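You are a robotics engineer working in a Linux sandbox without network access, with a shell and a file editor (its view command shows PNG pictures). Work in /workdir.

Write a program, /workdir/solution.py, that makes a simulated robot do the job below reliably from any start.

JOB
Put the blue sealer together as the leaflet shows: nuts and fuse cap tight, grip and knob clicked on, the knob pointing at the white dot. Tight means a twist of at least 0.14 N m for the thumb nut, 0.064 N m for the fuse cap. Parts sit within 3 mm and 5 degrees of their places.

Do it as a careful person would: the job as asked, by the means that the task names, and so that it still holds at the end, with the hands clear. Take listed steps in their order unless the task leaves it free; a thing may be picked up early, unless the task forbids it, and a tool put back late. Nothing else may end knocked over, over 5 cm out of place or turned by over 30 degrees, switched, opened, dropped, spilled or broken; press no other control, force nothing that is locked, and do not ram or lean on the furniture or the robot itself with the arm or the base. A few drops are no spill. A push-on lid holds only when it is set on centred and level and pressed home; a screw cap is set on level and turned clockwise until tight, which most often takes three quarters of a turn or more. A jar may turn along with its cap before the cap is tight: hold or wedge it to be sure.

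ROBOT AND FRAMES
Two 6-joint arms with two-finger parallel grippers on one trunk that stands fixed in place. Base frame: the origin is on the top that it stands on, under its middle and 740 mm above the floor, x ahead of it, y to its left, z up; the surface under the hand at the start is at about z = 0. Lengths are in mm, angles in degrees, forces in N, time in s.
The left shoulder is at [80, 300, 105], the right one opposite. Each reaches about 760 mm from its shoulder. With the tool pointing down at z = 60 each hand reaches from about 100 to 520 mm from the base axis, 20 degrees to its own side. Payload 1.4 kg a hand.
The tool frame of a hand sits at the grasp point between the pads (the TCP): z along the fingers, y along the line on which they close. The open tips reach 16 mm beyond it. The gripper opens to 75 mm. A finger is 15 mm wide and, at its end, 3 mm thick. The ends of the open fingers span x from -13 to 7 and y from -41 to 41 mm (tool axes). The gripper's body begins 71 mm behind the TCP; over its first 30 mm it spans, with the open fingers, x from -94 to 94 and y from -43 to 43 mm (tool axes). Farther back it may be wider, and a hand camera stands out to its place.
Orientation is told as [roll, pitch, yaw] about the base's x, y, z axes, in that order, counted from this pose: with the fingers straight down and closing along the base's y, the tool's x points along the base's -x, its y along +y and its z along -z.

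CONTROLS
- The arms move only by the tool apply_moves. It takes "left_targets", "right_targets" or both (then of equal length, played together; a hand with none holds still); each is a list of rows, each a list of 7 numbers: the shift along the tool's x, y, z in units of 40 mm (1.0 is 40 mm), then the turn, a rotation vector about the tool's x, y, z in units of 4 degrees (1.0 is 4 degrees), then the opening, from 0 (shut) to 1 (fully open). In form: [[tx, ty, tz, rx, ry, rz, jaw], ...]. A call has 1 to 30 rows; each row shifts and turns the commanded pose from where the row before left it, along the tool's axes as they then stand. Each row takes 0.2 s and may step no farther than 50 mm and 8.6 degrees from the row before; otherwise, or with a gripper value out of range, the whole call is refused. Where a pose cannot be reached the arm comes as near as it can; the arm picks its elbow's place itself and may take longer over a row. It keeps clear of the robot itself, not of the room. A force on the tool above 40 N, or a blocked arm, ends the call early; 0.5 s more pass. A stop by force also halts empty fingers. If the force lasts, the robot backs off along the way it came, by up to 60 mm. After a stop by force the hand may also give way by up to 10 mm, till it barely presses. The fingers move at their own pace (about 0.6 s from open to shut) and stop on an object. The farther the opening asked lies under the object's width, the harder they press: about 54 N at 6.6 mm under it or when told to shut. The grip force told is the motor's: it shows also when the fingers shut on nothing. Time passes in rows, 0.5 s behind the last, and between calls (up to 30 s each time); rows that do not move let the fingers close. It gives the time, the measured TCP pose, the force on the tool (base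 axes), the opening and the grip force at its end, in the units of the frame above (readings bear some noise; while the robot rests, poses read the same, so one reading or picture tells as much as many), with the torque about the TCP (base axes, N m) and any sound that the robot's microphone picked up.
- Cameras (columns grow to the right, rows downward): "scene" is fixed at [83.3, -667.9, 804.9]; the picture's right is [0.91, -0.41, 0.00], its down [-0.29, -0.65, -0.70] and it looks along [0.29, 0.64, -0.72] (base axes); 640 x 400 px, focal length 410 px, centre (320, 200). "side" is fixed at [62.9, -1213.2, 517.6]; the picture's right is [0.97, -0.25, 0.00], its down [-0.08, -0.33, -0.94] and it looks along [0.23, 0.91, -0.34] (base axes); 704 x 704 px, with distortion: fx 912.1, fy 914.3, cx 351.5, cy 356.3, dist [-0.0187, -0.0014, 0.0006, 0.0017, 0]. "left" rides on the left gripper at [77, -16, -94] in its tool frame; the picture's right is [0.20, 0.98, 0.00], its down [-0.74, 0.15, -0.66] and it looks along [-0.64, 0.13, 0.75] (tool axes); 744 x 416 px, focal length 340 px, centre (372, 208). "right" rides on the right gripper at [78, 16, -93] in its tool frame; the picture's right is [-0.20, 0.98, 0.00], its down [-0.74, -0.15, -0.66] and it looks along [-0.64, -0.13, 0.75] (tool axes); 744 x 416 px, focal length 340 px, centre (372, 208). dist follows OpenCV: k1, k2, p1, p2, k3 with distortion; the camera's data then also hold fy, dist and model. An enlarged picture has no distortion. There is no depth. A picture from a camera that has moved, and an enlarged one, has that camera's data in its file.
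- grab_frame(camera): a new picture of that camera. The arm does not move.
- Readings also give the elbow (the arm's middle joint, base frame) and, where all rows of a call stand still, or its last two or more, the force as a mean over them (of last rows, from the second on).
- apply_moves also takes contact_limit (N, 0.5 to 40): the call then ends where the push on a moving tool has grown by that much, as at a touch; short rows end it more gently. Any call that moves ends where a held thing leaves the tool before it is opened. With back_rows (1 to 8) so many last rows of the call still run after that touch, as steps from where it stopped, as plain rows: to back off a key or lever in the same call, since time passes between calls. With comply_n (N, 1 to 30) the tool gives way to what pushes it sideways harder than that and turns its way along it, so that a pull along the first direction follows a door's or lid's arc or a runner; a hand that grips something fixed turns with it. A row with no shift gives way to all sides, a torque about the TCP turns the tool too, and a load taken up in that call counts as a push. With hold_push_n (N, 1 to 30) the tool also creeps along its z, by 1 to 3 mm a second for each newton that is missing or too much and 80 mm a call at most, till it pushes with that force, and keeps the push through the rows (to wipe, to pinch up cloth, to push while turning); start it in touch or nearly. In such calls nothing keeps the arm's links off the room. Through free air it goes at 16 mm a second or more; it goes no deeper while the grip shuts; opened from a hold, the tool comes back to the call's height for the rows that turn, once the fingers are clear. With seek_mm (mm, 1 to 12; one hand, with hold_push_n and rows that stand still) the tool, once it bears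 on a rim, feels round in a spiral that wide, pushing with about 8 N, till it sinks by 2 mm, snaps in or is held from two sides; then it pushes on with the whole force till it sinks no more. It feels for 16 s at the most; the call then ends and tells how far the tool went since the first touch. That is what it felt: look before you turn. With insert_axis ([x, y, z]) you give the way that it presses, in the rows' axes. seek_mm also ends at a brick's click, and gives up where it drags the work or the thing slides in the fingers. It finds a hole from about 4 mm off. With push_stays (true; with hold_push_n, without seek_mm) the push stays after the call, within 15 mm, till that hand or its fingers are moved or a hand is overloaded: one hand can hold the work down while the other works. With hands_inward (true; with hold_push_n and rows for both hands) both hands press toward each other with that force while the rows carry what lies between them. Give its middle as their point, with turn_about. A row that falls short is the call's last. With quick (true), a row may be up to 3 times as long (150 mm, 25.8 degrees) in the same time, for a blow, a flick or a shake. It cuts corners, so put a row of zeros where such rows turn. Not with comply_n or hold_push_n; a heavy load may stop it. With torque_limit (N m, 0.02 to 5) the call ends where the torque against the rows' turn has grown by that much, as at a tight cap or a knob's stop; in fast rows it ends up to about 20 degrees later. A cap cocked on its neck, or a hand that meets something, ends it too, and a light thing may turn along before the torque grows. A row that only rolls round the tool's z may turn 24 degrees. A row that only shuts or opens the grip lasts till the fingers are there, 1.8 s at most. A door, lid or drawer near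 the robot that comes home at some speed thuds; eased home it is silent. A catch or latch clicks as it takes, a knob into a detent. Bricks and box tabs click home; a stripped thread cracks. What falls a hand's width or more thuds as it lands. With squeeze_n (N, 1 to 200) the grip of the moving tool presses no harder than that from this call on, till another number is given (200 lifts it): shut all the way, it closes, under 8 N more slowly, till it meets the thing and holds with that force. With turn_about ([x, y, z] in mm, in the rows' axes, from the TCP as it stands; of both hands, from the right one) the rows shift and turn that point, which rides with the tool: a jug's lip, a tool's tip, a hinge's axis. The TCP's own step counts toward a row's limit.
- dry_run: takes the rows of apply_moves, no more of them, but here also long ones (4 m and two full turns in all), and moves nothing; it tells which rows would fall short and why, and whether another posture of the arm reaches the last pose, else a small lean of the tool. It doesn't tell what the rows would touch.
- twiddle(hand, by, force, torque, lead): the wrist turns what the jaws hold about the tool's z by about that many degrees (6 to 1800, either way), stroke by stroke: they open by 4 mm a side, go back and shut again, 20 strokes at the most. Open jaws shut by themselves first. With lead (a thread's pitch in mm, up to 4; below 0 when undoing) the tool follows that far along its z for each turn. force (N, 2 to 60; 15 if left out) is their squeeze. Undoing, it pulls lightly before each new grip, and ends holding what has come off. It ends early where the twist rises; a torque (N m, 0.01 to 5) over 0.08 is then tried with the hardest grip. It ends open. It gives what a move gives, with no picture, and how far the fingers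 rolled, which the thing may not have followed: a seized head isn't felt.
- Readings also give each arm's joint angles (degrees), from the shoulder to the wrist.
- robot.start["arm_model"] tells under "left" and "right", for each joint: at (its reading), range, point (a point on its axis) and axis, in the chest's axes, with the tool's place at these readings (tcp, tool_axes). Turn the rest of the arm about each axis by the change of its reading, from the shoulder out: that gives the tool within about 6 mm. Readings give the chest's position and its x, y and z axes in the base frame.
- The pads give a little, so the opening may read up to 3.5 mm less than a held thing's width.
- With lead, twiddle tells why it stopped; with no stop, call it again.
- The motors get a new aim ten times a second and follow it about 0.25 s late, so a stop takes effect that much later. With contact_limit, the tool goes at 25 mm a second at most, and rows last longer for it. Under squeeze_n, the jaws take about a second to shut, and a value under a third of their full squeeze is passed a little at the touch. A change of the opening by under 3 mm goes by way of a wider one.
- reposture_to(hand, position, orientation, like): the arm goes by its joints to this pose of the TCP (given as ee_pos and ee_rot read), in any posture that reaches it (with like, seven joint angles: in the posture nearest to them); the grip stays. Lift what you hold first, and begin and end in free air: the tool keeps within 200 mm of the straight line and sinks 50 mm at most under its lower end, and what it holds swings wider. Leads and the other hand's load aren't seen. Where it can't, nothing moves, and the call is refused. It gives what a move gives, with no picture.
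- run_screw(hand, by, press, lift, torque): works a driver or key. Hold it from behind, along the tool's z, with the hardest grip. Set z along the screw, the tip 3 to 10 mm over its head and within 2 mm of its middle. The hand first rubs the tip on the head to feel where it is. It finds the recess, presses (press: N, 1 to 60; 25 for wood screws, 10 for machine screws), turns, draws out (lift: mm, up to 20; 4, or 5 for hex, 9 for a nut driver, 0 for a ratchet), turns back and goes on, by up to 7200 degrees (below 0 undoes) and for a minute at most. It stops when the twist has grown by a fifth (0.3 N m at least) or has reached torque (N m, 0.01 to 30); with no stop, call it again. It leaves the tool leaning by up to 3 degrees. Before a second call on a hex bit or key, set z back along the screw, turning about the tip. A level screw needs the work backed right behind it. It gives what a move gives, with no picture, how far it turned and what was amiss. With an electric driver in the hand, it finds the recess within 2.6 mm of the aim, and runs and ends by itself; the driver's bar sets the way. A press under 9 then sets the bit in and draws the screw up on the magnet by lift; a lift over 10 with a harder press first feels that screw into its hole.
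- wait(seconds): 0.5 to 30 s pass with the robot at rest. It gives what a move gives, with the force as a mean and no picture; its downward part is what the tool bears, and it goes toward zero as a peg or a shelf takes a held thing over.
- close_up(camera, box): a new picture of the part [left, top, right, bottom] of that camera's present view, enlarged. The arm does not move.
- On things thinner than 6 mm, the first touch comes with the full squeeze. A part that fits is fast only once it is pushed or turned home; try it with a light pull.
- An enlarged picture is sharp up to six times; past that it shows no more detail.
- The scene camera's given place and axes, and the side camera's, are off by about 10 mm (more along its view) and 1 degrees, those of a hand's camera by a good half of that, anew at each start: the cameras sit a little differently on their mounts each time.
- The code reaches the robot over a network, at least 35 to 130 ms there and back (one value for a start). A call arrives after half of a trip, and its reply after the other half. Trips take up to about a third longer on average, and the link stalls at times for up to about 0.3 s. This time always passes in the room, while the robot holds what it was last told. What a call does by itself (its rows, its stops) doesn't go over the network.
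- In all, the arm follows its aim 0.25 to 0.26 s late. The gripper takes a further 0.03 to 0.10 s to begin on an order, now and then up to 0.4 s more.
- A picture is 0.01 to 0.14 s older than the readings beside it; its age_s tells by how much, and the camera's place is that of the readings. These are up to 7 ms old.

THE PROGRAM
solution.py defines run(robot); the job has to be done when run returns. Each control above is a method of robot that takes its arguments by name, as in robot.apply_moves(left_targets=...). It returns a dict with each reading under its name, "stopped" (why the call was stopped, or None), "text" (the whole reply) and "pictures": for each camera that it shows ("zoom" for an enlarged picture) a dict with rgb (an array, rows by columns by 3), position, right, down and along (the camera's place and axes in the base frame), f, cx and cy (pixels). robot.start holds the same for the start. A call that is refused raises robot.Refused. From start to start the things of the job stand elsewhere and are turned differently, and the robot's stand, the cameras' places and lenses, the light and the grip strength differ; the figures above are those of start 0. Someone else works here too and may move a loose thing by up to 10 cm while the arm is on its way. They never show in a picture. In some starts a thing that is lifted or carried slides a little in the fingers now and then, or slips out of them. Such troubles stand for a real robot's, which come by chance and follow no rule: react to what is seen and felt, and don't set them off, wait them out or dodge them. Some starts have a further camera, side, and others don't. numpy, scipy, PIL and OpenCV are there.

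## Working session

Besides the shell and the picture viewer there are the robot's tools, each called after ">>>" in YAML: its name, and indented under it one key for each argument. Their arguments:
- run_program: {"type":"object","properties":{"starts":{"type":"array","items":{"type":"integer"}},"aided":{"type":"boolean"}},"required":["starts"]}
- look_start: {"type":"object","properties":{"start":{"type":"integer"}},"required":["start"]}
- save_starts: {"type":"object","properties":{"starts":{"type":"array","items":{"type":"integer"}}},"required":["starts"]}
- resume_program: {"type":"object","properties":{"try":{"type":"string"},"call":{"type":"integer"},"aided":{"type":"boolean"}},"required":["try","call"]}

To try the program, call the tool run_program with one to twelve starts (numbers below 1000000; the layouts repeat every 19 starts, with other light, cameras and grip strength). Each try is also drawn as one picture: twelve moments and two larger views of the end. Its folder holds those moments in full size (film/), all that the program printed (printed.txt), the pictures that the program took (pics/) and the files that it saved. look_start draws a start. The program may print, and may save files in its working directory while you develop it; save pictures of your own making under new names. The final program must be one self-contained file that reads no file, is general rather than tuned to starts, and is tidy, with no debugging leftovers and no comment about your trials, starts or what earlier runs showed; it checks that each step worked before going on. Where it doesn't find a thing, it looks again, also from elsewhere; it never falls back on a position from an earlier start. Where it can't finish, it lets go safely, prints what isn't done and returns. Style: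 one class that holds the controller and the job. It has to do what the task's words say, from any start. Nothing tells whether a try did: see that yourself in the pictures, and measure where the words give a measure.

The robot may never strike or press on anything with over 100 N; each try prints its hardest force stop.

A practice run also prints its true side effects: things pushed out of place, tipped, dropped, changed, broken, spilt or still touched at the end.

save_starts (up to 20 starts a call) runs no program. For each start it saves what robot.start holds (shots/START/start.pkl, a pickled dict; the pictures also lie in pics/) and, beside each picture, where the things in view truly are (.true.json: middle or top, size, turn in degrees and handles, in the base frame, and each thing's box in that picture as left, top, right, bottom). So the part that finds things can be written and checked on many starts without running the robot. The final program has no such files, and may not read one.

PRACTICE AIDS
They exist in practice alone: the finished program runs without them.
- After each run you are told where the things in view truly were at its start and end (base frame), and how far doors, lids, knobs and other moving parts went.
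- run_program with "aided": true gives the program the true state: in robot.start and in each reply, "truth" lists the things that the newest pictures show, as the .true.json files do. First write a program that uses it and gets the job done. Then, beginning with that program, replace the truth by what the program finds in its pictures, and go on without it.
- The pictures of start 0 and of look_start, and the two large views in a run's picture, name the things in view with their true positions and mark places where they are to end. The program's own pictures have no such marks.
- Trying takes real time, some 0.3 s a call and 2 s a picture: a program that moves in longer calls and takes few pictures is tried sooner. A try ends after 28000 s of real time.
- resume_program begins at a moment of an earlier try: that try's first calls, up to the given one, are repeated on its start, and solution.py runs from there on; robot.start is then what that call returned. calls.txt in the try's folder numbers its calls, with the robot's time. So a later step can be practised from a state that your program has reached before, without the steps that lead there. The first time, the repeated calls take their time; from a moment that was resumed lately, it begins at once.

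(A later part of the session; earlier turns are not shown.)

```bash
cd /workdir; cat src/d_job.py
```

```text
# ---------------------------------------------------------------- the job

FULL_OPENING = 75.0
ROW_MM, ROW_DEGREES = 42.0, 7.5
SAFE_HEIGHT = 65.0  # above whatever may lie unseen on the table
PARKED = np.array([0, -45, 15, -10, 0, 0.0])
FRICTION = np.array([0.25, 0.52, 0.46, 0.37, 0.35, 0.34])  # how far each joint trails its command
RUN_UP = np.array([0.75, 0.9, 0.9, -0.9, -0.8, 0.8])  # the way from just above a posture into it


class Setback(Exception):
    """A step did not work out and has to be tried anew."""


@dataclass(eq=False)
class Part:
    """A part that is not yet in its place: where it lies, if that is known, or how it is held."""
    kind: SimpleNamespace
    pose: np.ndarray = None
    in_hand: np.ndarray = None
    lost_at: np.ndarray = None


class SealerAssembly:
    """Drives both arms through the assembly."""

    def __init__(self, robot):
        self.robot, self.reply = robot, robot.start
        self.random = np.random.default_rng(1)
        self.aim = {hand: read_tool(self.reply, hand) for hand in SIDES}
        self.jaw = dict.fromkeys(SIDES, FULL_OPENING)
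        self.roots, self.offsets = dict(ROOTS), {hand: np.zeros(6) for hand in SIDES}
        self.sag, self.arrivals = {hand: np.zeros(6) for hand in SIDES}, dict.fromkeys(SIDES, 0)
        self.mount = {hand: self.told_mount(hand) for hand in SIDES}
        self.load = dict.fromkeys(SIDES)
        self.base, self.sealer, self.fixtures = None, list(BASE), []
        self.parts = [Part(kind) for kind, _ in STEPS]
        self.first_mount, self.mistakes, self.survey_views, self.clicks = None, [], [], 0
        self.limits = np.array([(-200, -390, 90), (570, 390, 800)], float)

    def note(self, *words):
        pass

    # -------- state

    def told_mount(self, hand):
        picture = self.robot.start["pictures"][hand]
        camera = shift(*picture["position"])
        camera[:3, :3] = Rotation.from_matrix(np.transpose([picture[k] for k in ("right", "down", "along")])).as_matrix()
        return inverse(self.aim[hand]) @ camera

    def joints(self, hand):
        return read_joints(self.reply, hand) + self.offsets[hand]

    def tool(self, hand):
        return tool_at(self.roots[hand], self.joints(hand))

    def opening(self, hand):
        return self.reply[hand + "_grip_width"]

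    def call(self, control, **arguments):
        try:
            reply = getattr(self.robot, control)(**arguments)
        except self.robot.Refused as refusal:
            raise Setback(f"{control} was refused: {refusal}") from refusal
        if "left_ee_pos" in reply:
            self.reply = reply
        self.clicks += "click" in str(reply.get("heard"))
        return reply

    # -------- what is in the way

    def things(self, without=()):
        """The bodies and pose of everything that stands in the room."""
        loose = [(part.kind.bodies, part.pose) for part in self.parts if part.pose is not None and part not in without]
        bench = [] if self.base is None else [(self.sealer, self.base), (NEXT_PLACE, shift(470, self.base[1, 3] - 440) @ LEANING)]
        return [(STAND, SAME)] + self.fixtures + loose + bench

    def gaps(self, middles, radii, without=(), floor=True):
        """How far balls stay from the things, the walls and the table; beyond 30 mm, only roughly."""
        gaps = np.minimum(middles - self.limits[0], self.limits[1] - middles)[..., :2 + floor].min(-1) - radii
        radii = np.broadcast_to(radii, gaps.shape)
        for bodies, pose in self.things(without):
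            corners = corners_of(bodies)
            near = length(middles - apply(pose, corners.mean(0))) - radii < length(corners - corners.mean(0)).max() + 30
            points, gap, radius = apply(inverse(pose), middles[near]), gaps[near], radii[near]
            for body in bodies:
                beyond = abs(points - body.middle) - body.half
                gap = np.minimum(gap, length(beyond.clip(0)) + beyond.max(1).clip(None, 0) - radius)
            gaps[near] = gap
        return gaps

    def clearance(self, hand, joints, opening, load=(), without=(), other=None):
        """How far the arm, in each of the given postures, stays from everything; below zero where it can't be there."""
        joints = np.atleast_2d(joints)
        within = self.leeway(hand, joints) > 1
        middles, radii = arm_balls(hand, self.roots[hand], joints[within], opening, load)
        upper_arm, wrist = len(LINK_BALLS[1]), sum(len(LINK_BALLS[link]) for link in (1, 2, 3))
        gaps = np.c_[np.full((len(middles), upper_arm), np.inf), self.gaps(middles[:, upper_arm:], radii[upper_arm:], without)]
        others, sizes = arm_balls(OTHER[hand], self.roots[OTHER[hand]], self.joints(OTHER[hand]) if other is None else other, FULL_OPENING)
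        big = radii > 8
        apart = cdist(middles[:, big].reshape(-1, 3), others[sizes > 8]) - sizes[sizes > 8]
        gaps[:, big] = np.minimum(gaps[:, big], apart.min(1).reshape(-1, big.sum()) - radii[big] - 25)
        for i in range(upper_arm + 4):
            gaps[:, wrist:] = np.minimum(gaps[:, wrist:], length(middles[:, wrist:] - middles[:, i:i + 1]) - radii[wrist:] - radii[i])
        result = np.full(len(joints), -np.inf)
        result[within] = gaps.min(1)
        return result

    def height(self, hand, joints, load=()):
        """How far above the table a hand and its load stay."""
        middles, radii = arm_balls(hand, self.roots[hand], joints, self.jaw[hand], load)
        return (middles[..., Z] - radii).min(-1)

    def leeway(self, hand, joints):
        """How many degrees a posture keeps from the ends of the joints' travel."""
        read = joints - self.offsets[hand]
        return np.nan_to_num(np.minimum(read - LOWEST, HIGHEST - read).min(-1), nan=-1)

    def load_balls(self, hand):
        part = self.load[hand]
        return () if part is None else np.c_[apply(part.in_hand, part.kind.balls[:, :3]), part.kind.balls[:, 3]]

    # -------- moving

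    def play(self, hand, poses, **options):
        """Commands the tool through poses (as the robot reads them), in rows as long as may be."""
        rows, stretch = [], 3 if options.get("quick") else 1
        for pose in poses:
            step = step_between(self.aim[hand], pose)
            count = int(max(length(step[:3]) / (ROW_MM + 6), length(step[3:]) / (ROW_DEGREES + 0.8)) / stretch) + 1
            for waypoint in self.aim[hand] @ nudge(np.outer(np.arange(1, count + 1) / count, step)):
                rows.append([*map(float, step_between(self.aim[hand], waypoint) / [40, 40, 40, 4, 4, 4]), self.jaw[hand] / FULL_OPENING])
                self.aim[hand] = waypoint
        for first in range(0, len(rows), 30):
            reply = self.call("apply_moves", **{hand + "_targets": rows[first:first + 30]}, **options)
            if reply["stopped"] or any("out of reach" in key for key in reply):
                self.aim[hand] = read_tool(reply, hand)
                return reply["stopped"] or "out of reach"
        return None

    def route(self, hand, goal):
        """Postures that lead to the goal, straight or by way of another, as clear of things as its ends allow."""
        start, load = self.joints(hand), self.load_balls(hand)
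        opening = max(self.opening(hand), self.jaw[hand])
        ends = self.clearance(hand, np.array([start, goal]), opening, load)
        margin = np.minimum(np.nan_to_num(ends[0], neginf=-1e9) - 2 + np.arange(33), ends[1] - 2 + np.arange(33)[::-1])
        wildness = np.linspace(0, 1, 300)[:, None] ** 0.75
        vias = (start + goal) / 2 + wildness * (self.random.normal(size=(300, 6)) * [30, 45, 45, 40, 30, 30] - [0, 25, 5, -10, 0, 0])
        vias[1:] = vias[1:].clip(LOWEST + 8, HIGHEST - 8)
        room = self.clearance(hand, vias, opening, load)
        floor = np.linspace(*self.height(hand, np.array([start, goal]), load), 33).clip(None, SAFE_HEIGHT) - 3
        for needed in (np.minimum(margin, 15), np.minimum(margin, 6)):
            for via in vias[room >= needed[16]]:
                path = np.vstack([np.linspace(start, via, 17)[:-1], np.linspace(via, goal, 17)])
                if (self.height(hand, path, load) >= floor).all() and all(
                        (self.clearance(hand, path[some], opening, load) >= needed[some]).all() for some in (np.s_[4::4], np.s_[1:])):
                    return path
        raise Setback("there is no free way")

    def go(self, hand, goal):
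        """Moves through free air to a posture."""
        path = self.route(hand, goal)
        fine = np.vstack([np.linspace(a, b, 6)[1:] for a, b in zip(path, path[1:])])
        poses = tool_at(ROOTS[hand], fine - self.offsets[hand])
        steps = step_between(poses[:-1], poses[1:])
        effort = np.cumsum(np.maximum(length(steps[:, :3]) / ROW_MM, length(steps[:, 3:]) / ROW_DEGREES))
        marks = np.searchsorted(effort, np.linspace(0, effort[-1], int(effort[-1]) + 2)[1:-1])
        stopped = self.play(hand, [*poses[marks + 1], poses[-1]])
        self.sag[hand], self.arrivals[hand] = np.zeros(6), 0
        if stopped:
            raise Setback(f"the {hand} arm was stopped: {stopped}")

    def posture(self, hand, tool):
        """The posture for a pose of the tool, which is leaned outward if it has to be to get there."""
        x, y, _ = place_of(inverse(self.roots[hand]) @ tool)
        radial = shift(*place_of(tool)) @ turn(Z, np.degrees(np.arctan2(y, x)))
        joints = joints_for(self.roots[hand], radial @ turn(Y, -np.arange(0, 40, 0.5)) @ inverse(radial) @ tool)
        within = self.leeway(hand, joints) > 1.5
        if not within.any():
            raise Setback("a pose is out of reach")
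        return joints[within.argmax()]

    def lead(self, hand, postures, **options):
        """Leads the arm through postures, each joint aimed ahead by as much as sag and friction hold it back.
        Tells why it was stopped, if it was."""
        aims, trailing, heading = [], self.joints(hand), np.zeros(6)
        for posture in postures:
            moved = abs(posture - trailing) > 0.08
            heading, trailing = np.where(moved, np.sign(posture - trailing), heading), np.where(moved, posture, trailing)
            aims.append(posture + self.sag[hand] + FRICTION * heading - self.offsets[hand])
        return self.play(hand, tool_at(ROOTS[hand], np.clip(aims, LOWEST, HIGHEST)), **options)

    def steer(self, hand, postures, **options):
        stopped = self.lead(hand, postures, **options)
        if stopped and "left the tool" in stopped and self.load[hand] is None:
            stopped = self.lead(hand, postures[-1:], **options)
        if stopped:
            raise Setback(f"the {hand} arm was stopped: {stopped}")

    def glide(self, hand, *tools, pace=4.0):
        """Moves the tool on straight lines through poses, by `pace` mm or degrees a row."""
        path = [self.tool(hand)]
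        for tool in tools:
            step = step_between(path[-1], tool)
            count = int(max(length(step[:3]), length(step[3:])) / pace) + 1
            path += list(path[-1] @ nudge(np.outer(np.arange(1, count + 1) / count, step)))
        self.steer(hand, [self.posture(hand, tool) for tool in path[1:]])

    def arrive(self, hand, tool, within, points=((0, 0, 0),)):
        """Brings the tool to a pose near by, so that some points of it come within a distance of their places.
        The joints stick and have backlash, so they always come up to their angles from the same side."""
        goal = self.posture(hand, tool)
        places = apply(tool_at(self.roots[hand], goal), points)
        for attempt in range(6):
            self.steer(hand, goal - np.outer([1, 1, 2 / 3, 1 / 3, 0], RUN_UP))
            self.arrivals[hand] += 1
            self.sag[hand] += (goal - self.joints(hand)) / min(self.arrivals[hand], 3)
            miss = length((apply(self.tool(hand), points) - places) * [1, 1, 0.5]).max()
            self.note("arrive", attempt, miss, self.sag[hand].copy())
            if miss < within * (1 + attempt / 8):
                break

    def grip(self, hand, opening, **options):
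        self.jaw[hand] = min(opening, FULL_OPENING)
        self.play(hand, [self.aim[hand]], **options)

    # -------- looking

    def blockers(self, hand, tool, opening):
        """What may block the sight of a hand's camera: its own fingers first, then the arms."""
        other = links(self.roots[OTHER[hand]], self.joints(OTHER[hand]))
        own = links(self.roots[hand], joints_for(self.roots[hand], tool))
        return ([(hand_bodies(opening), tool, 1.0), (LINK_BODIES[1], own[1], 0), (hand_bodies(self.opening(OTHER[hand])), other[6], 2.0)]
                + [(bodies, other[link], 0) for link, bodies in LINK_BODIES.items()])

    def look(self, hand, at=None):
        """A new picture from a hand's camera, enlarged round the given points."""
        camera = self.tool(hand) @ self.mount[hand]
        if at is None:
            picture = self.call("grab_frame", camera=hand)["pictures"][hand]
        else:
            whole = make_view(self.robot.start["pictures"][hand], camera)
            pixels = project(whole, at).clip(0, whole.size)
            half = whole.size / 2 * np.clip((np.ptp(pixels, axis=0) / whole.size).max(), 0.25, 1)
            middle = ((pixels.min(0) + pixels.max(0)) / 2).clip(half, whole.size - half)
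            picture = self.call("close_up", camera=hand, box=[round(x) for x in (*middle - half, *middle + half)])["pictures"]["zoom"]
        view = make_view(picture, camera, self.blockers(hand, self.tool(hand), self.opening(hand)))
        view.hand, view.read = hand, read_joints(self.reply, hand)
        return view

    def park(self, hand):
        if abs(self.joints(hand) - PARKED).max() > 8:
            self.go(hand, PARKED)

    def vantage(self, hand, points, distance, worth=None, unlike=(), across=False):
        """A posture from which a hand's camera sees the points well, from above or `across` the other camera's
        line of sight, and how well it sees each. Postures far from those in `unlike` are preferred."""
        count = 5000 if across else 2500
        worth = np.ones(len(points)) if worth is None else worth
        lens = make_view(self.robot.start["pictures"][hand], self.mount[hand], [(hand_bodies(self.jaw[hand]), SAME, 4.0)])
        pixels = grid(np.arange(4, lens.size[0], 8), np.arange(4, lens.size[1], 8))
        rays = np.c_[(pixels - lens.centre) / lens.focal, np.ones(len(pixels))]
        free = np.pad(in_sight(lens, apply(lens.camera, 400 * rays)).reshape(lens.size // 8), 1)
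        aims = points[self.random.choice(len(points), count, p=worth / worth.sum())]
        azimuth = np.degrees(np.arctan2(aims[:, 1] - 300 * SIDES[hand], aims[:, 0] - 60))
        pitch, lean, roll, right, down, far = self.random.uniform(
            (-60, -45 - 20 * across, -112, -0.5, -0.5, distance[0]), (15, 45 + 20 * across, 112, 0.5, -0.1, distance[1]), (count, 6)).T
        tools = turn(Z, azimuth) @ turn(Y, pitch) @ turn(X, lean) @ turn(Z, roll) @ DOWN
        sights = unit(np.c_[right, down, np.ones(count)]) * far[:, None]
        tools = shift(*(aims - apply(tools @ lens.camera, sights[:, None])[:, 0]).T) @ tools
        joints = joints_for(self.roots[hand], tools)
        reached = ((joints > LOWEST + 8) & (joints < HIGHEST - 8)).all(1) & (tools[:, Z, 3] > SAFE_HEIGHT + 25)
        joints, cameras = joints[reached], tools[reached] @ lens.camera
        local = apply(inverse(cameras), points)
        u, v = np.moveaxis(((local[..., :2] / local[..., 2:].clip(1) * lens.focal + lens.centre) // 8 + 1).clip(0, np.array(free.shape) - 1).astype(int), -1, 0)
        steep = (cameras[:, None, 2, 3] - points[:, 2]) / length(local)
        angle = (steep - 0.4) / 0.4
        if across:
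            other = unit(place_of(self.tool(OTHER[hand]) @ self.mount[OTHER[hand]]) - points)
            angle = length(np.cross(unit(place_of(cameras)[:, None] - points), other)) ** 2 * np.interp(steep, [0.15, 0.35, 0.6, 0.9], [0, 1, 1, 0.5])
        quality = free[u, v] * angle.clip(0, 1) * (np.mean(distance) / length(local)).clip(0, 1) ** (2 - across)
        liking = 1 - abs(joints - self.joints(hand)).max(1) / 900
        if len(unlike):
            liking = np.min([length((joints - other) * [1, 1, 1, 1, 1, 0.5]).clip(0, 70) for other in unlike], 0)
        ranked = np.argsort(-(quality @ worth) * liking)[:700]
        ranked = ranked[self.clearance(hand, joints[ranked], self.jaw[hand], self.load_balls(hand)) > 20][:40 if across else 10]
        if not len(ranked):
            raise Setback("there is no place to look from")
        arms = self.blockers(hand, self.tool(hand), self.jaw[hand])[2:] + [(*thing, 0) for thing in self.things(self.parts)]
        for i in ranked:
            lens.camera = cameras[i]
            lens.blockers = arms + [(LINK_BODIES[1], links(self.roots[hand], joints[i])[1], 0)]
            quality[i] *= in_sight(lens, points + UP)
        best = max(ranked, key=lambda i: quality[i] @ worth * liking[i])
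        return joints[best], quality[best]

    # -------- calibration

    def calibrate_mount(self, hand):
        """Finds where a hand's camera sits from the way it sees the fingers."""
        fingers = hand_bodies(self.opening(hand))
        tips = [(x, y, z) for x, z in ((0, 28), (0, -25)) for y in (-52, 52)]
        views = [self.look(hand), self.look(hand, apply(self.tool(hand), tips))]
        for view in views:
            view.camera, view.blockers = self.mount[hand], []
        shifts = grid(*[np.arange(-18, 18.1, 1.5)] * 3, [0], [0], [0])
        tool, score = fit(views, fingers, SAME, (6, 6, 6, 0.35, 0.35, 0.35), 10, search(views[:1], fingers, SAME, shifts, 2.5)[0])
        if score < 0.4:
            raise Setback("the fingers were not made out")
        self.mount[hand] = inverse(tool) @ self.mount[hand]

    def locate_base(self, view):
        """The base's pose in a picture, wherever it stands, or None."""
        slack = (40, 40, 40, 6, 6, 6)

        def merit(pose):
            return likeness(view, self.sealer, pose) * (abs(pose[2, 3] - BASE_HEIGHT) < 45 and pose[2, 2] > 0.98)

        if self.base is not None:
            pose = fit([view], self.sealer, self.base, slack, 8)[0]
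            if merit(pose) > 0.5:
                return pose
        blueness = LOGS[cv2.blur(view.rgb, (7, 7))] @ TINTS["blue"]
        blue = cv2.morphologyEx(np.uint8(blueness - np.median(blueness) > 0.5), cv2.MORPH_CLOSE, np.ones((11, 11)))
        thickness = cv2.distanceTransform(blue, cv2.DIST_L2, 3)
        middle = on_level(view, np.array(np.unravel_index(thickness.argmax(), thickness.shape)[::-1]), 35)
        pixel = view.focal / length(middle - place_of(view.camera))
        guesses = shift(*middle[:2], BASE_HEIGHT) @ turn(Z, np.arange(0, 360, 7.5)) @ shift(-15, 30)
        coarse = [search([view], BASE[:2], guess, steps_round(guess, view, spaced(64, 8), spaced(30, 30), along=spaced(104, 8)), 5 * pixel, 60)
                  for guess in guesses]
        found = []
        for guess, _ in sorted(coarse, key=lambda result: -result[1])[:6]:
            for bodies, size in ((BASE[:2], 4), (self.sealer, 3), (self.sealer, 1.5)):
                steps = steps_round(guess, view, spaced(2 * size, size), spaced(6 * size, 3 * size), spaced(size, size), spaced(size, size / 2))
                guess = search([view], bodies, guess, steps, 0.8 * size * pixel)[0]
            found.append(fit([view], self.sealer, guess, slack, 10)[0])
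        pose = max(found, key=merit)
        self.note("base", merit(pose))
        return pose if merit(pose) > 0.45 else None

    def calibrate_arms(self, poses, sightings, views):
        """Finds the errors of the arms, and the poses of things on the table, that explain the sightings best.
        A sighting is a view, the number of a thing, some points of it and the pose in which the camera saw it."""
        spread = np.r_[1, 1, 1, 3, 2, 3, 0.5, 0.3, 0.5, 0.35, 0.35, 0.35, 15, 6, 4, 0.7, 0.7, 0.01]
        hands, reads, things, marks, seen = map(np.array, zip(*[
            (view.hand, view.read, thing, mark, apply(pose, mark)[0]) for view, thing, points, pose in sightings for mark in points]))
        first = {hand: read_joints(self.robot.start, hand) for hand in SIDES}

        def adopt(values):
            for hand, (offsets, mount, root) in zip(SIDES, (values[:36].reshape(2, 18) * spread).reshape(2, 3, 6)):
                self.offsets[hand], self.mount[hand] = offsets, nudge(mount) @ self.first_mount[hand]
                self.roots[hand] = ROOTS[hand] @ nudge(root)
            x, y, yaw = values[36:].reshape(-1, 3).T * 50
            return shift(*(place_of(poses) + np.c_[x, y, 0 * x]).T) @ turn(Z, yaw) @ shift(*-place_of(poses).T) @ poses

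        def misfit(values):
            points, misfits = apply(adopt(values)[things], marks[:, None]), [values]
            for hand in SIDES:
                mine = hands == hand
                tools = tool_at(self.roots[hand], np.vstack([first[hand], reads[mine]]) + self.offsets[hand])
                expected = apply(inverse(tools[1:] @ self.mount[hand]), points[mine])[:, 0]
                misfits += [(place_of(tools[0]) - self.robot.start[hand + "_ee_pos"]) / 4,
                            ((unit(expected) - unit(seen[mine])) * length(seen[mine])[:, None]).ravel()]
            return np.concatenate(misfits)

        solution = least_squares(misfit, np.zeros(36 + 3 * len(poses)), loss="soft_l1", f_scale=2, max_nfev=25)
        poses = adopt(solution.x)
        self.note("misfit", len(sightings), np.sqrt(np.mean(solution.fun[len(solution.x):] ** 2)), np.median(abs(solution.fun[len(solution.x):])))
        for view in views:
            tool = tool_at(self.roots[view.hand], view.read + self.offsets[view.hand])
            view.camera, view.blockers[0] = tool @ self.mount[view.hand], (hand_bodies(FULL_OPENING), tool, 1.5)
        return poses

    def calibrate(self):
        """Finds the base and looks at it from several postures of each arm."""
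        for hand in SIDES:
            self.play(hand, [shift(z=25) @ self.aim[hand]])
            self.park(hand)
            self.calibrate_mount(hand)
        self.first_mount, sightings, views = dict(self.mount), [], self.survey_views
        table = grid(np.arange(250, 500, 40), np.arange(-300, 420, 40), [BASE_HEIGHT])
        unseen = np.ones(len(table))
        for hand in SIDES:
            tried = []
            while sum(view.hand == hand for view, *_ in sightings) < 4:
                if len(tried) > 12:
                    raise Setback("the base was not found")
                if self.base is None:
                    joints, quality = self.vantage(hand, table, (300, 450), unseen)
                    unseen *= 1 - 0.7 * quality
                else:
                    top = apply(self.base, grid([-125, -60, 20, 90, 160], [-85, -40, 0, 40], [0]))
                    joints, _ = self.vantage(hand, top, (180, 400), unlike=tried)
                tried.append(joints)
                self.go(hand, joints)
                views.append(self.look(hand))
                pose = self.locate_base(views[-1])
                if pose is not None:
                    sightings.append((views[-1], 0, marks_of(BASE), inverse(views[-1].camera) @ pose))
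                    self.base, = self.calibrate_arms(levelled(pose, BASE_HEIGHT)[None], sightings, views)
            self.park(hand)

    def recalibrate(self, views):
        """Calibrates the arms anew, with all things that have been found as landmarks."""
        parts = [part for part in self.parts if part.pose is not None and part.kind.name not in (PIN.name, FUSE.name)]
        things = [(BASE, self.base), *self.fixtures, *((part.kind.bodies, part.pose) for part in parts)]
        sightings = []
        for number, ((bodies, pose), part) in enumerate(zip(things, [None] * (len(things) - len(parts)) + parts)):
            slack = (10, 10, 10, 2, 2, 2) if part is None else (5, 5, 1, 0.3, 0.3, 2)
            for view in best_views(self.screened(views, [part], bodies), bodies, pose, 16 if part is None else 5):
                guess = search([view], bodies, pose, steps_round(pose, view, spaced(9, 1.5)), 1.3)[0]
                guess = fit([view], bodies, guess, slack, 5)[0]
                if likeness(view, bodies, guess) > 0.5:
                    sightings.append((view, number, marks_of(bodies), inverse(view.camera) @ guess))
        self.base, *poses = self.calibrate_arms(np.array([pose for _, pose in things]), sightings, views)
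        self.fixtures = [(bodies, poses.pop(0)) for bodies, _ in self.fixtures]
        for part in parts:
            part.pose = poses.pop(0)
```

```bash
cd /workdir; cat src/e_find.py src/f_plan.py
```

```text
    # -------- finding things

    def screened(self, views, without=(), model=None):
        """The views, with all known things but some counted as blocking the sight."""
        things = [(bodies[:2], pose, 2.0) for bodies, pose in self.things(without) if bodies is not BOARD and bodies[0] is not (model or [None])[0]]
        return [SimpleNamespace(**{**vars(view), "blockers": view.blockers + things}) for view in views]

    def find_leaflet(self, views):
        found = []
        for y in (-100, 0, 100):
            foot = shift(self.base[0, 3] + 110, self.base[1, 3] + y)
            x, y, yaw = grid(spaced(96, 12), spaced(60, 12), spaced(9, 3)).T
            steps = step_between(foot @ LEANING, shift(x, y) @ foot @ turn(Z, yaw) @ LEANING)
            found.append(search(views, LEAFLET[:1], foot @ LEANING, steps, 6))
        pose, score = fit(views, LEAFLET[:1], max(found, key=lambda result: result[1])[0], (9, 9, 3, 0.2, 0.2, 3), 14)
        return pose if score > 0.45 else None

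    def find_wall(self, views):
        """How far to the left the table ends at the wall, or None."""
        first = self.base[1, 3] + 200
        flats = flattened(views, ((60, 660), (first, first + 400)), 0, 2)
        lines = -sum(edge_field(logs, TINTS["any"], 1) * share for logs, share in flats).real.mean(1)
        return first + 2 * np.argmax(lines > 0.9 * lines.max()) if lines.max() > 0.25 else None

    def spot(self, views, bodies, rest, period, area):
        """The poses and scores of what looks like a model that rests on the table, the best first."""
        radius = length(corners_of(bodies)[:, :2]).max()
        guesses = [guess for guess, _ in scan(views, bodies, rest, area, period, 6 if radius > 90 else 30)]
        if period == 360 and radius > 90:
            guesses += [guess @ turn(Z, 180) for guess in guesses]
        yaws = spaced(300 / radius * (radius > 30), 150 / radius)
        x, y, yaw = grid(spaced(7.5, 1.5), spaced(7.5, 1.5), yaws).T
        steps = step_between(rest, shift(x, y) @ turn(Z, yaw) @ rest)

        def mean(sightings):
            scores = sorted(score for score, _, _ in sightings)[-2:]
            return np.mean(scores) * (0.8 + 0.1 * len(scores)) if scores else 0

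        def sighting(view, guess):
            guess = pointed(view, guess) if bodies is KNOB.bodies else guess
            pose = fit([view], bodies, guess, (3, 3, 1, 0.3, 0.3, 4), 3, axes=SAME)[0]
            return likeness(view, bodies, pose), pose, view

        found = [[(*search([view], bodies, guess, steps, 1.1)[::-1], view) for view in best_views(views, bodies, guess, 3)] for guess in guesses]
        found = [[sighting(view, guess) for _, guess, view in sightings] for sightings in sorted(found, key=mean)[-12:] if sightings]
        return [(max(sightings, key=lambda seen: seen[0])[1], mean(sightings)) for sightings in sorted(found, key=mean)[::-1]]

    @property
    def board(self):
        return next((pose for bodies, pose in self.fixtures if bodies is BOARD), None)

    def work_area(self):
        return np.array([(15, self.limits[1, 0] - 20), (self.base[1, 3] - 480, self.limits[1, 1])])

    def doubts(self, kind, pose):
        """How often a close look has shown no such part at this place."""
        return sum(other is kind and length(place_of(pose) - place) < 15 for other, place in self.mistakes)

    def find_parts(self, views, kinds, area, least):
        """Looks through pictures for the parts whose places are not known."""
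        for kind in kinds:
            missing = [part for part in self.parts if part.kind is kind and part.pose is None and part.in_hand is None]
            if not missing:
                continue
            seen = self.screened(views)
            found = [result for rest in kind.rests for result in self.spot(seen, kind.bodies, rest, kind.period, area)]
            if self.board is not None and kind is PIN:
                corners = apply(self.board, corners_of(BOARD[:1]))[:, :2]
                found += self.spot(seen, kind.bodies, shift(z=8) @ kind.rests[0], kind.period, np.c_[corners.min(0), corners.max(0)])
            found = [(pose, score - 0.15 * self.doubts(kind, pose)) for pose, score in found]
            for pose, score in sorted(found, key=lambda result: -result[1]):
                free = self.gaps(apply(pose, kind.balls[[0, -1] if kind is ELEMENT else slice(None), :3]), 0, floor=False).min() > 2
                self.note(kind.name, place_of(pose), score, free)
                if missing and free and score > least:
                    missing.pop().pose = pose

    def look_round(self, hand, cells, unseen):
        """Takes a picture of those cells of the table that have been seen least."""
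        self.park(OTHER[hand])
        self.go(hand, self.vantage(hand, cells, (260, 400), unseen + 1e-6)[0])
        return self.look(hand)

    def coverage(self, views, cells):
        """For each cell of the table, how much is left to be seen of it (1: all)."""
        unseen = 1.0 * (self.gaps(cells + 25 * UP, 0, self.parts, floor=False) > 0)
        for view in self.screened(views, self.parts):
            sight = place_of(view.camera) - cells
            seen = np.min([in_sight(view, cells + corner) for corner in grid([-15, 15], [-15, 15], [12])], 0)
            unseen *= 1 - 0.8 * seen * ((unit(sight)[:, 2] - 0.4) / 0.4).clip(0, 1) * (400 / length(sight)).clip(0, 1) ** 2
        return unseen

    def sweep(self, views, area, count):
        """Adds pictures of a part of the table, about `count` with each hand."""
        cells = grid(*(np.arange(low + 20, high - 10, 25) for low, high in area), [0])
        for hand in sorted(SIDES, key=lambda hand: abs(self.joints(hand) - PARKED).max() < 8):
            mine = cells[:, 1] * SIDES[hand] > -60
            for _ in range(round(2 * count * mine.mean())):
                views.append(self.look_round(hand, cells[mine], self.coverage(views, cells[mine]) ** 2))

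    def survey(self):
        """Finds the leaflet, the wall, the board and the parts."""
        views, leaflet, wall = self.survey_views, None, None
        self.limits[:, 1] = -600, max(self.limits[1, 1], self.base[1, 3] + 300)
        for _ in range(4):
            leaflet, wall = self.find_leaflet(self.screened(views)), self.find_wall(self.screened(views))
            if leaflet is not None and wall is not None:
                break
            self.sweep(views, self.work_area() + [(0, 0), (300, 150)], 1)
        else:
            raise Setback("the leaflet or the wall was not found")
        self.fixtures.append((LEAFLET, leaflet))
        self.limits[1, :2] = leaflet[0, 3] + 200, wall
        self.sweep(views, self.work_area(), 4)
        for least in (0.6, 0.5, 0.4):
            boards = [] if self.board is not None else self.spot(self.screened(views), BOARD, SAME, 360, self.work_area())
            if boards and boards[0][1] > 0.45:
                self.fixtures.append((BOARD, boards[0][0]))
            self.find_parts(views, (LEVER, BAR, ELEMENT, GRIP, NUT, COVER, STRIP, KNOB, CAP, PIN), self.work_area(), least)
            self.recalibrate(views)
            if self.board is not None:
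                next(part for part in self.parts if part.kind is FUSE).pose = self.board @ shift(-60, -30, 8)
            if all(part.pose is not None for part in self.parts):
                break
            self.sweep(views, self.work_area(), 2)
        self.limits[0, Z] = 0

    def refind(self, view, part, reach):
        """The pose of a part that lies within `reach` of where it was, and how well the picture shows it."""
        kind, pose = part.kind, part.pose
        view, = self.screened([view], [part])
        pixel = view.focal / length(place_of(view.camera) - place_of(pose))
        for size in (reach / 6, reach / 18):
            x, y, yaw = grid(spaced(6.1 * size, size), spaced(6.1 * size, size), spaced(4.1 * size * kind.long, size)).T
            middle = shift(*place_of(pose))
            steps = step_between(pose, shift(x, y) @ middle @ turn(Z, yaw) @ inverse(middle) @ pose)
            pose = search([view], kind.bodies, pose, steps, max(1, 0.6 * size * pixel))[0]
        pose = pointed(view, pose) if kind is KNOB else pose
        pose = fit([view], kind.bodies, pose, (3, 3, 1.5, 0.4, 0.4, 4), max(4, 1.2 * pixel), axes=SAME)[0]
        return pose, likeness(view, kind.bodies, pose)

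    def examine(self, part, hand):
        """Has a close look at a part from above, to make sure of it and of how it lies."""
        kind = part.kind
        points = apply(part.pose, grid(*np.linspace(kind.low - 6, kind.high + 6, 3).T))
        self.park(OTHER[hand])
        self.go(hand, self.vantage(hand, points, (190, 270))[0])
        view = self.look(hand, points + 12 * unit(points - points.mean(0)))
        view.part = self.parts.index(part)
        found = [self.refind(view, part, 12)]
        if kind is LEVER:
            part.pose = part.pose @ turn(Z, 180)
            found.append(self.refind(view, part, 12))
        part.pose, score = max(found, key=lambda result: result[1])
        view.pose = part.pose
        self.note("examined", kind.name, [result[1] for result in found], view.n)
        if score < 0.35 - 0.05 * self.doubts(kind, part.pose) and kind is not FUSE:
            self.mistakes.append((kind, place_of(part.pose)))
            part.pose, part.lost_at = None, place_of(part.pose)
        return part.pose is not None

    def locate(self, kind):
        """The loose parts of a kind. If none is known, it is looked for where it was lost, then everywhere."""
        parts, views = [part for part in self.parts if part.kind is kind], []
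        for reach, least in ((130, 0.55), (250, 0.5), (900, 0.5), (900, 0.4), (900, 0.35)):
            if any(part.pose is not None for part in parts):
                break
            area = self.work_area()
            if parts[0].lost_at is not None:
                area = (parts[0].lost_at[:2, None] + [-reach, reach]).clip(area[:, :1], area[:, 1:])
            self.jaw = dict.fromkeys(SIDES, FULL_OPENING)
            self.sweep(views, area, 1 + reach // 250)
            self.find_parts(views, [kind], area, least)
        if all(part.pose is None for part in parts):
            raise Setback(f"the {kind.name} was not found")
        return [part for part in parts if part.pose is not None]

    # -------- planning

    def toil(self, hand, tools, lift):
        """How hard it is for a hand to be at each of some poses and to lift from there."""
        steep = -tools[..., 2, 2] > 0.57
        toil, tools = np.full(steep.shape, np.inf), tools[steep]
        joints = joints_for(self.roots[hand], tools)
        leeway = np.minimum(self.leeway(hand, joints), self.leeway(hand, joints_for(self.roots[hand], shift(*lift) @ tools)))
        tilt = np.degrees(np.arccos(-tools[:, 2, 2].clip(-1, 1)))
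        toil[steep] = np.where(leeway > 4, (tilt / 25) ** 2 + (1 - leeway / 20).clip(0) ** 2 + (joints[:, 5] / 150) ** 2, np.inf)
        return toil

    def options(self, hand, part, poses, lifts, room, allowed=True):
        """For each grasp, the toil at the best of some poses of a part at which the hand keeps clear of things,
        and that pose. The hand has to be clear, with `room` beside the part, after each of the lifts too."""
        kind = part.kind
        tools = poses[:, None] @ kind.grasps
        toil = np.where(allowed, self.toil(hand, tools, lifts[-1]) + kind.awkward / 2, np.inf)
        costs, ranked = np.full(toil.shape, np.inf), np.argsort(toil, axis=None)[:np.isfinite(toil).sum()]
        for first in range(0, len(ranked), 400):
            some = np.unravel_index(ranked[first:first + 400], toil.shape)
            clear = np.min([self.clearance(hand, joints_for(self.roots[hand], shift(*lift) @ tools[some]), kind.width + 2 * room, (), [part], PARKED)
                            for lift in lifts], 0)
            costs[some] = toil[some] + np.where(clear > 0.3, 2 / clear.clip(1), np.inf)
            if np.isfinite(costs).sum() > 100:
                break
        return costs.min(0), poses[costs.argmin(0)]

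    def taking(self, hand, part, pose):
        return self.options(hand, part, pose @ part.kind.turns, np.outer([0, 20], UP), 4)

    def fitting(self, hand, part, goal):
        kind = part.kind
        lifts = np.outer([kind.drop, kind.entry + 8], self.base[:3, :3] @ kind.way)
        return self.options(hand, part, self.base @ goal @ kind.turns, lifts, 2, ~kind.rough)

    def resting_places(self, part):
        """Poses on the table where a part may be set down, well clear of all else."""
        kind, middle = part.kind, 0.6 * self.base[1, 3]
        x, y, yaw = self.random.uniform((130, middle - 300, 0), (480, middle + 300, kind.period), (700, 3)).T
        poses = shift(x, y) @ turn(Z, yaw) @ kind.rests[-1]
        gaps = self.gaps(apply(poses, kind.balls[:, :3]), kind.balls[:, 3], [part], floor=False).min(1)
        return poses[(gaps > 22) & (y > self.base[1, 3] - 330)][:200]

    def plan(self, parts, goal):
        """Which of some like parts to take next, with which hand and grasp, and where to put it:
        at its goal or, where a new grasp or the other hand does better, at a place on the table."""
        kind, plans = parts[0].kind, []
        fits = {hand: self.fitting(hand, parts[0], goal) for hand in SIDES}
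        takes = {(part, hand): self.taking(hand, part, part.pose) for part in parts for hand in SIDES}

        def consider(puts, extra, final):
            for (part, hand), (costs, poses) in takes.items():
                total = costs + puts[hand][0]
                best = total.argmin()
                plans.append(SimpleNamespace(cost=total[best] + extra, part=part, hand=hand, grasp=kind.grasps[best],
                                             start=poses[best], end=puts[hand][1][best], final=final))

        def roughly(hand, costs):
            best = np.argsort(costs)[:40]
            tools = (places[:, None] @ kind.turns[::2 - kind.long])[:, :, None] @ kind.grasps[best]
            return (self.toil(hand, tools, 20 * UP) + costs[best]).min((1, 2))

        consider(fits, 0, True)
        if min(plan.cost for plan in plans) > 4:
            places = self.resting_places(parts[0])
            there = np.min([roughly(hand, costs) for (_, hand), (costs, _) in takes.items()], 0)
            onward = np.min([roughly(hand, fits[hand][0]) for hand in SIDES], 0)
            for place in places[np.argsort(there + onward.clip(0, 20))[:5]]:
                puts = {hand: self.taking(hand, parts[0], place) for hand in SIDES}
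                consider(puts, 1.5 + min(20, *((puts[hand][0] + fits[hand][0]).min() for hand in SIDES)), False)
        best = min(plans, key=lambda plan: plan.cost)
        if not np.isfinite(best.cost):
            raise Setback(f"the {kind.name} can't be brought to its place")
        return best
```

```bash
cd /workdir; cat src/g_handle.py src/h_fit.py
```

```text
    # -------- handling

    def surroundings(self, kind, pose, margin):
        return apply(pose, grid(*np.transpose([kind.low - margin, kind.high + margin])))

    def pick(self, plan):
        """Takes hold of a part and lifts it."""
        hand, part, kind = plan.hand, plan.part, plan.part.kind
        self.park(OTHER[hand])
        part.pose, grasp = plan.start, plan.grasp
        above = self.posture(hand, part.pose @ grasp @ shift(z=-45))
        openings = np.arange(min(kind.width + 40, FULL_OPENING), kind.width + 7, -8)
        self.jaw[hand] = max(openings, key=lambda opening: min(8, self.clearance(hand, above, opening)[0]))
        self.go(hand, above)
        view = self.look(hand, self.surroundings(kind, part.pose, 14))
        pose, score = self.refind(view, part, 7)
        self.note("before", kind.name, score, step_between(part.pose, pose), view.n, pose)
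        if score < 0.25:
            raise Setback(f"the {kind.name} is not where it was")
        part.pose, tool = pose, pose @ grasp
        goal = self.posture(hand, tool)
        openings = np.arange(kind.width + 14, kind.width + 5, -2)
        self.jaw[hand] = max(openings, key=lambda opening: min(3, self.clearance(hand, goal, opening, (), [part])[0]))
        deep = (apply(inverse(grasp), [grasp[:3, 3] * [1, 1, 0] + kind.high * UP])[0, Z] - TIP - 4).clip(-22, -7)
        self.glide(hand, tool @ shift(z=deep - 12), pace=10)
        self.arrive(hand, tool @ shift(z=deep), 1.3)
        self.glide(hand, tool, pace=2.5)
        self.grip(hand, 0, squeeze_n=kind.squeeze)
        part.in_hand = inverse(self.tool(hand)) @ pose
        part.in_hand[Y, 3] -= apply(part.in_hand, [(grasp @ shift(z=TIP - 3))[:3, 3]])[0, Y]
        self.note("gripped", kind.name, self.opening(hand), step_between(inverse(grasp), part.in_hand))
        if not -4.5 < self.opening(hand) - kind.width < 3:
            raise Setback(f"the {kind.name} was not caught")
        part.pose, self.load[hand] = None, part
        self.glide(hand, shift(z=16) @ self.tool(hand))
        self.glide(hand, shift(z=30) @ self.tool(hand), pace=10)

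    def sight_base(self, hand, points):
        """A whole picture, one enlarged round some points, and the base's pose as they show it."""
        views = [self.look(hand), self.look(hand, points)]
        loads = [(part.kind.bodies, self.tool(holder) @ part.in_hand, 2.0) for holder, part in self.load.items() if part is not None]
        seen = [SimpleNamespace(**{**vars(view), "blockers": view.blockers + loads}) for view in views]
        guess, slack = levelled(self.base, BASE_HEIGHT), (12, 12, 5, 0.8, 0.8, 3)
        pose = search(seen[:1], self.sealer, self.base, steps_round(self.base, seen[0], spaced(8, 1), spaced(4, 4), yaw=spaced(1.5, 1.5)), 1.5)[0]
        pose = fit(seen[:1], self.sealer, guess, slack, 6, pose)[0]
        pose, score = fit(seen, self.sealer, guess, slack, 5, pose)
        self.note("base", score, step_between(guess, pose), views[0].n, pose)
        if score < 0.3:
            raise Setback("the base was not made out")
        return views, pose

    def observe(self, hand, points, watched=True):
        """Pictures of work on the base from the working hand and from the other, brought into line by the base."""
        views, self.base = self.sight_base(hand, points)
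        if watched:
            more, base = self.sight_base(OTHER[hand], points)
            for view in more:
                view.camera = self.base @ inverse(base) @ view.camera
            views += more
        for view in views:
            view.blockers = view.blockers + [(self.sealer, self.base, -0.5)]
        return views

    def watch(self, hand, kind, pose):
        """Sends a hand to where its camera sees a part from another side than the other hand's does."""
        points = apply(pose, grid(np.linspace(kind.low[X], kind.high[X], 5), [0], [kind.high[Z]]))
        self.jaw[hand] = FULL_OPENING
        self.go(hand, self.vantage(hand, np.vstack([points, points - 15 * UP]), (200, 400), across=True)[0])

    def sight_load(self, hand, views):
        """Brings up to date how a part sits in the hand."""
        part, tool = self.load[hand], self.tool(hand)
        kind, guess = part.kind, tool @ part.in_hand
        pinch = tool @ shift(z=TIP - 4)
        x, z, tilt = grid(spaced(7.2, 0.8), spaced(6.4, 0.8), spaced(12, 1.5)).T
        steps = step_between(guess, pinch @ shift(x, 0, z) @ turn(Y, tilt) @ inverse(pinch) @ guess)
        pose = search(views[1::2], kind.bodies, guess, steps, 2.5)[0]
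        pose, score = fit(views if kind.long else views[1::2], kind.bodies, guess, (3, 1, 2, 1, 2, 1.5), 6, pose, tool)
        self.note("load", kind.name, score, step_between(pinch, pose @ inverse(guess) @ pinch), [v.n for v in views], pose, self.base, [likeness(v, kind.bodies, pose) for v in views[1::2]])
        part.in_hand = inverse(tool) @ pose

    def tool_for(self, hand, goal, lift):
        """The tool's pose that holds its load `lift` short of a goal on the base."""
        part = self.load[hand]
        return self.base @ shift(*lift * part.kind.way) @ goal @ inverse(part.in_hand)

    def misses(self, kind, pose, goal):
        """How far a part's ends are from their places at most: along the way that it comes, and across it."""
        gaps = apply(inverse(self.base) @ pose, kind.ends) - apply(goal, kind.ends)
        return (gaps @ kind.way).max(), length(np.cross(gaps, kind.way)).max()

    def measure(self, hand, goal):
        """Looks at the load and the base, and tells how the load misses its goal."""
        part = self.load[hand]
        points = [self.surroundings(part.kind, pose, 8) for pose in (self.base @ goal, self.tool(hand) @ part.in_hand)]
        self.sight_load(hand, self.observe(hand, np.vstack(points)))
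        self.note("misses", *self.misses(part.kind, self.tool(hand) @ part.in_hand, goal), step_between(self.base @ goal, self.tool(hand) @ part.in_hand))
        return self.misses(part.kind, self.tool(hand) @ part.in_hand, goal)

    def let_go(self, hand):
        """Opens the fingers and lifts them clear."""
        part = self.load[hand]
        self.grip(hand, part.kind.width + 8)
        self.load[hand], part.pose, part.in_hand = None, self.tool(hand) @ part.in_hand, None
        self.withdraw(hand)

    def withdraw(self, hand):
        self.glide(hand, shift(z=12) @ self.tool(hand), pace=3)
        self.glide(hand, shift(z=28) @ self.tool(hand), pace=10)

    def set_down(self, hand, pose):
        """Stands the load on the table."""
        tool = pose @ inverse(self.load[hand].in_hand)
        self.go(hand, self.posture(hand, shift(z=30) @ tool))
        self.glide(hand, shift(z=-3) @ tool)
        part = self.load[hand]
        self.let_go(hand)
        part.pose = pose

    def fetch(self, kind, goal):
        """Gets a part into a hand in a grasp that suits its goal. Tells the hand and how the part is to be turned there."""
        for _ in range(5):
            plan = self.plan(self.locate(kind), goal)
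            if not self.examine(plan.part, plan.hand):
                continue
            plan = self.plan([plan.part], goal)
            self.note("plan", kind.name, plan.hand, plan.cost, plan.final, -(plan.start @ plan.grasp)[2, 2], -(plan.end @ plan.grasp)[2, 2])
            base = self.base
            self.pick(plan)
            if plan.final:
                return plan.hand, inverse(base) @ plan.end
            self.set_down(plan.hand, plan.end)
        raise Setback(f"the {kind.name} could not be taken in a way that suits its place")

    def inspect(self, hand, part, goal, watched=True):
        """Looks how a part that has been let go misses its goal."""
        kind = part.kind
        self.grip(hand, FULL_OPENING)
        views = self.observe(hand, self.surroundings(kind, self.base @ goal, 14), watched)
        guess = self.base @ goal
        lifts = self.base @ shift(*np.outer(np.arange(-2, kind.entry + 2, 0.5), kind.way).T) @ goal
        pose = search(views[1::2], kind.bodies, guess, step_between(guess, lifts), 2)[0]
        slack = (2, 2, 3, 2, 2, 4) if watched else (0.3, 0.3, 3, 1, 1, 4)
        part.pose, score = fit(views if kind.long else views[1::2], kind.bodies, pose, slack, 8)
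        self.note("inspect", kind.name, score, step_between(guess, part.pose), [v.n for v in views], part.pose, self.base, [likeness(v, kind.bodies, part.pose) for v in views[1::2]])
        if score < 0.3:
            raise Setback(f"the {kind.name} is not to be seen in its place")
        return self.misses(kind, part.pose, goal)

    # -------- fitting

    def line_up(self, hand, goal):
        """Brings the load just in front of its place."""
        part = self.load[hand]
        for attempt in range(3):
            self.arrive(hand, self.tool_for(hand, goal, part.kind.entry + 3), 0.8, apply(part.in_hand, part.kind.balls[:, :3]))
            if self.measure(hand, goal)[1] < 1 + 0.3 * attempt:
                break

    def wiggle(self, hand, tool, middle, way, arm=np.inf):
        """Feels round in a spiral about a pose of the tool, across a way and, with an `arm`, turning about `middle`."""
        count = np.arange(1, 29)
        size = np.interp(count, [0, 22, 28], [1, 4.5, 0])
        first = unit(np.cross(way, (1, 0, 0)))
        across = np.outer(size * np.cos(0.8 * count), first) + np.outer(size * np.sin(0.8 * count), np.cross(way, first))
        tools = shift(*(middle + across).T) @ turn(Z, np.degrees(size * np.sin(0.5 * count) / arm)) @ shift(*-middle) @ tool
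        self.steer(hand, [self.posture(hand, pose) for pose in (*tools, tool)])

    def insert(self, hand, goal):
        """Brings the load into its place, as far as it is to be held."""
        part = self.load[hand]
        kind, way = part.kind, self.base[:3, :3] @ part.kind.way
        self.go(hand, self.posture(hand, shift(z=16) @ self.tool_for(hand, goal, kind.entry + 5)))
        self.watch(OTHER[hand], kind, self.base @ shift(*(kind.entry + 3) * kind.way) @ goal)
        self.measure(hand, goal)
        depth = max(kind.entry - 7, kind.drop - 2)
        for _ in range(3):
            self.line_up(hand, goal)
            self.glide(hand, self.tool_for(hand, goal, depth), pace=2)
            for tries in range(3):
                if tries:
                    self.wiggle(hand, self.tool_for(hand, goal, depth), place_of(self.base @ goal), way, 100 if kind.long and way[Z] > 0.5 else np.inf)
                short, aside = self.measure(hand, goal)
                if short < kind.entry - 1.6 and aside < 2.5:
                    self.glide(hand, self.tool_for(hand, goal, kind.drop - 1.5), pace=2.5)
                    return
            self.glide(hand, self.tool_for(hand, goal, kind.entry + 6))
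        raise Setback(f"the {kind.name} does not go in")

    def press(self, hand, tool, way, force):
        """Presses on from a pose of the tool, against a way, till it clicks or the force is reached."""
        clicks = self.clicks
        for depth in range(6, 80, 6):
            stopped = self.lead(hand, [self.posture(hand, shift(*-depth * way) @ tool)] * 2)
            self.note("press", depth, np.array(self.reply[hand + "_wrist_force"]), step_between(tool, self.tool(hand)), self.reply.get("heard"))
            sunk = place_of(tool - self.tool(hand)) @ way
            if stopped or self.clicks > clicks or self.reply[hand + "_wrist_force"] @ way > force or sunk > 9:
                break
        self.steer(hand, [self.posture(hand, self.tool(hand))] * 2)
        return self.clicks > clicks

    def strokes(self, axis, width):
        """The hand, and the tool's poses about an upright axis, for the longest and straightest stroke clockwise."""
        yaws, found = np.arange(360, -360, -7.5), []
        for hand in SIDES:
            x, y, _ = place_of(axis) - place_of(self.roots[hand])
            radial = shift(*place_of(axis)) @ turn(Z, np.degrees(np.arctan2(y, x)))
            for outward, tilt in grid([0, 5, 10, 15], [0, -10, 10, -20, 20, -30, 30]):
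                tools = radial @ turn(Y, -outward) @ turn(Z, yaws) @ turn(Y, tilt) @ DOWN @ shift(z=4 - TIP)
                free = np.isfinite(self.toil(hand, tools, 8 * UP))
                if free.any():
                    free[free] = self.clearance(hand, joints_for(self.roots[hand], tools[free]), width + 10, (), self.parts, PARKED) > 0
                    run = max(np.split(np.arange(len(yaws)), np.flatnonzero(np.diff(free)) + 1), key=lambda run: free[run].sum())
                    found.append((free[run].sum() / (1 + (outward / 8) ** 2 + (tilt / 20) ** 2), hand, tools[run]))
        worth, hand, tools = max(found, key=lambda option: option[0], default=(0, None, None))
        if not worth or len(tools) < 6:
            raise Setback("there is no room to turn the hand")
        return hand, tools

    def screw(self, part, goal):
        """Screws a part down, stroke by stroke with a light grip, then tightens it with the hardest."""
        kind = part.kind
        head = shift(z=kind.high[Z] - 3.5)
        hand, tools = self.strokes(self.base @ goal @ head, kind.width)
        tools = inverse(self.base) @ tools
        self.note("strokes", hand, len(tools), np.degrees(np.arccos(-tools[[0, -1], 2, 2])))
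        self.park(OTHER[hand])
        at, self.jaw[hand] = len(tools) // 2, kind.width + 11
        self.go(hand, self.posture(hand, self.base @ shift(z=kind.drop + 32) @ tools[at]))
        lift = self.inspect(hand, part, goal, False)[0]
        self.jaw[hand] = kind.width + 11
        self.glide(hand, self.base @ shift(z=lift + 22) @ tools[at], pace=10)
        self.arrive(hand, self.base @ shift(z=lift + 10) @ tools[at], 1.3)
        self.glide(hand, self.base @ shift(z=lift) @ tools[at])
        for _ in range(int(3200 / 7.5 / (len(tools) - 1)) + 3):
            postures = np.array([self.posture(hand, tool) for tool in self.base @ shift(z=lift) @ tools])
            self.steer(hand, [*postures[at:0:-3], postures[0]], quick=True)
            self.sag[hand] += (postures[0] - self.joints(hand)) / 2
            self.grip(hand, 0, squeeze_n=10)
            if abs(self.opening(hand) - kind.width) > 3:
                raise Setback(f"the fingers lost the {kind.name}")
            stopped = self.lead(hand, [*postures[3:-1:3], postures[-1]], torque_limit=0.1 if kind.twist > 0.1 else 0.06, quick=True)
            at = abs(postures[:, 5] - self.joints(hand)[5]).argmin()
            self.note("stroke", at, self.reply[hand + "_torque"][Z], self.opening(hand), apply(inverse(self.base @ goal) @ self.tool(hand), [(0, 0, TIP)])[0], stopped and stopped[20:60], self.reply.get("heard"))
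            lift = max(0.0, lift - at * 7.5 / 360 * 0.8)
            self.grip(hand, kind.width + 11)
            if stopped and "torque" in stopped:
                self.steer(hand, [*postures[at:0:-3], postures[0]], quick=True)
                twist = self.tighten(hand, postures, 0.07 + 1.6 * kind.twist)
                at = abs(postures[:, 5] - self.joints(hand)[5]).argmin()
                self.grip(hand, kind.width + 11)
                if twist:
                    self.withdraw(hand)
                    return hand, twist
        raise Setback(f"the {kind.name} does not get tight")

    def tighten(self, hand, postures, wanted):
        """Turns on in small steps till two readings running show the wanted twist, which it then tells."""
        self.grip(hand, 0, squeeze_n=200)
        twists = [0.0]
        for share in np.arange(0.3, min(len(postures) - 1, 9), 0.3):
            posture = postures[int(share)] + share % 1 * (postures[int(share) + 1] - postures[int(share)])
            self.steer(hand, [posture] * 2)
            twists.append(self.reply[hand + "_torque"][Z])
            if np.mean(twists[-2:]) > wanted or twists[-1] > 1.3 * wanted:
                self.note("tight", np.round(twists, 2).tolist(), self.reply.get("heard"))
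                return np.mean(twists[-2:])
        self.note("not tight", np.round(twists, 2).tolist())
        return None

    def install(self, kind, goal):
        """Does one step of the leaflet and checks it."""
        hand, goal = self.fetch(kind, goal)
        part = self.load[hand]
        self.insert(hand, goal)
        if kind.clicks or kind is PIN:
            self.press(hand, self.tool_for(hand, goal, 0), self.base[:3, :3] @ kind.way, 30 if kind.clicks else 8)
        self.measure(hand, goal)
        self.let_go(hand)
        short, aside = self.inspect(hand, part, goal)
        if kind.twist:
            hand, twist = self.screw(part, goal)
            short, aside = self.inspect(hand, part, goal, False)
        print(kind.name, np.round([short, aside], 1))
        self.parts.remove(part)
        self.sealer = self.sealer + placed(kind.bodies, goal)
```

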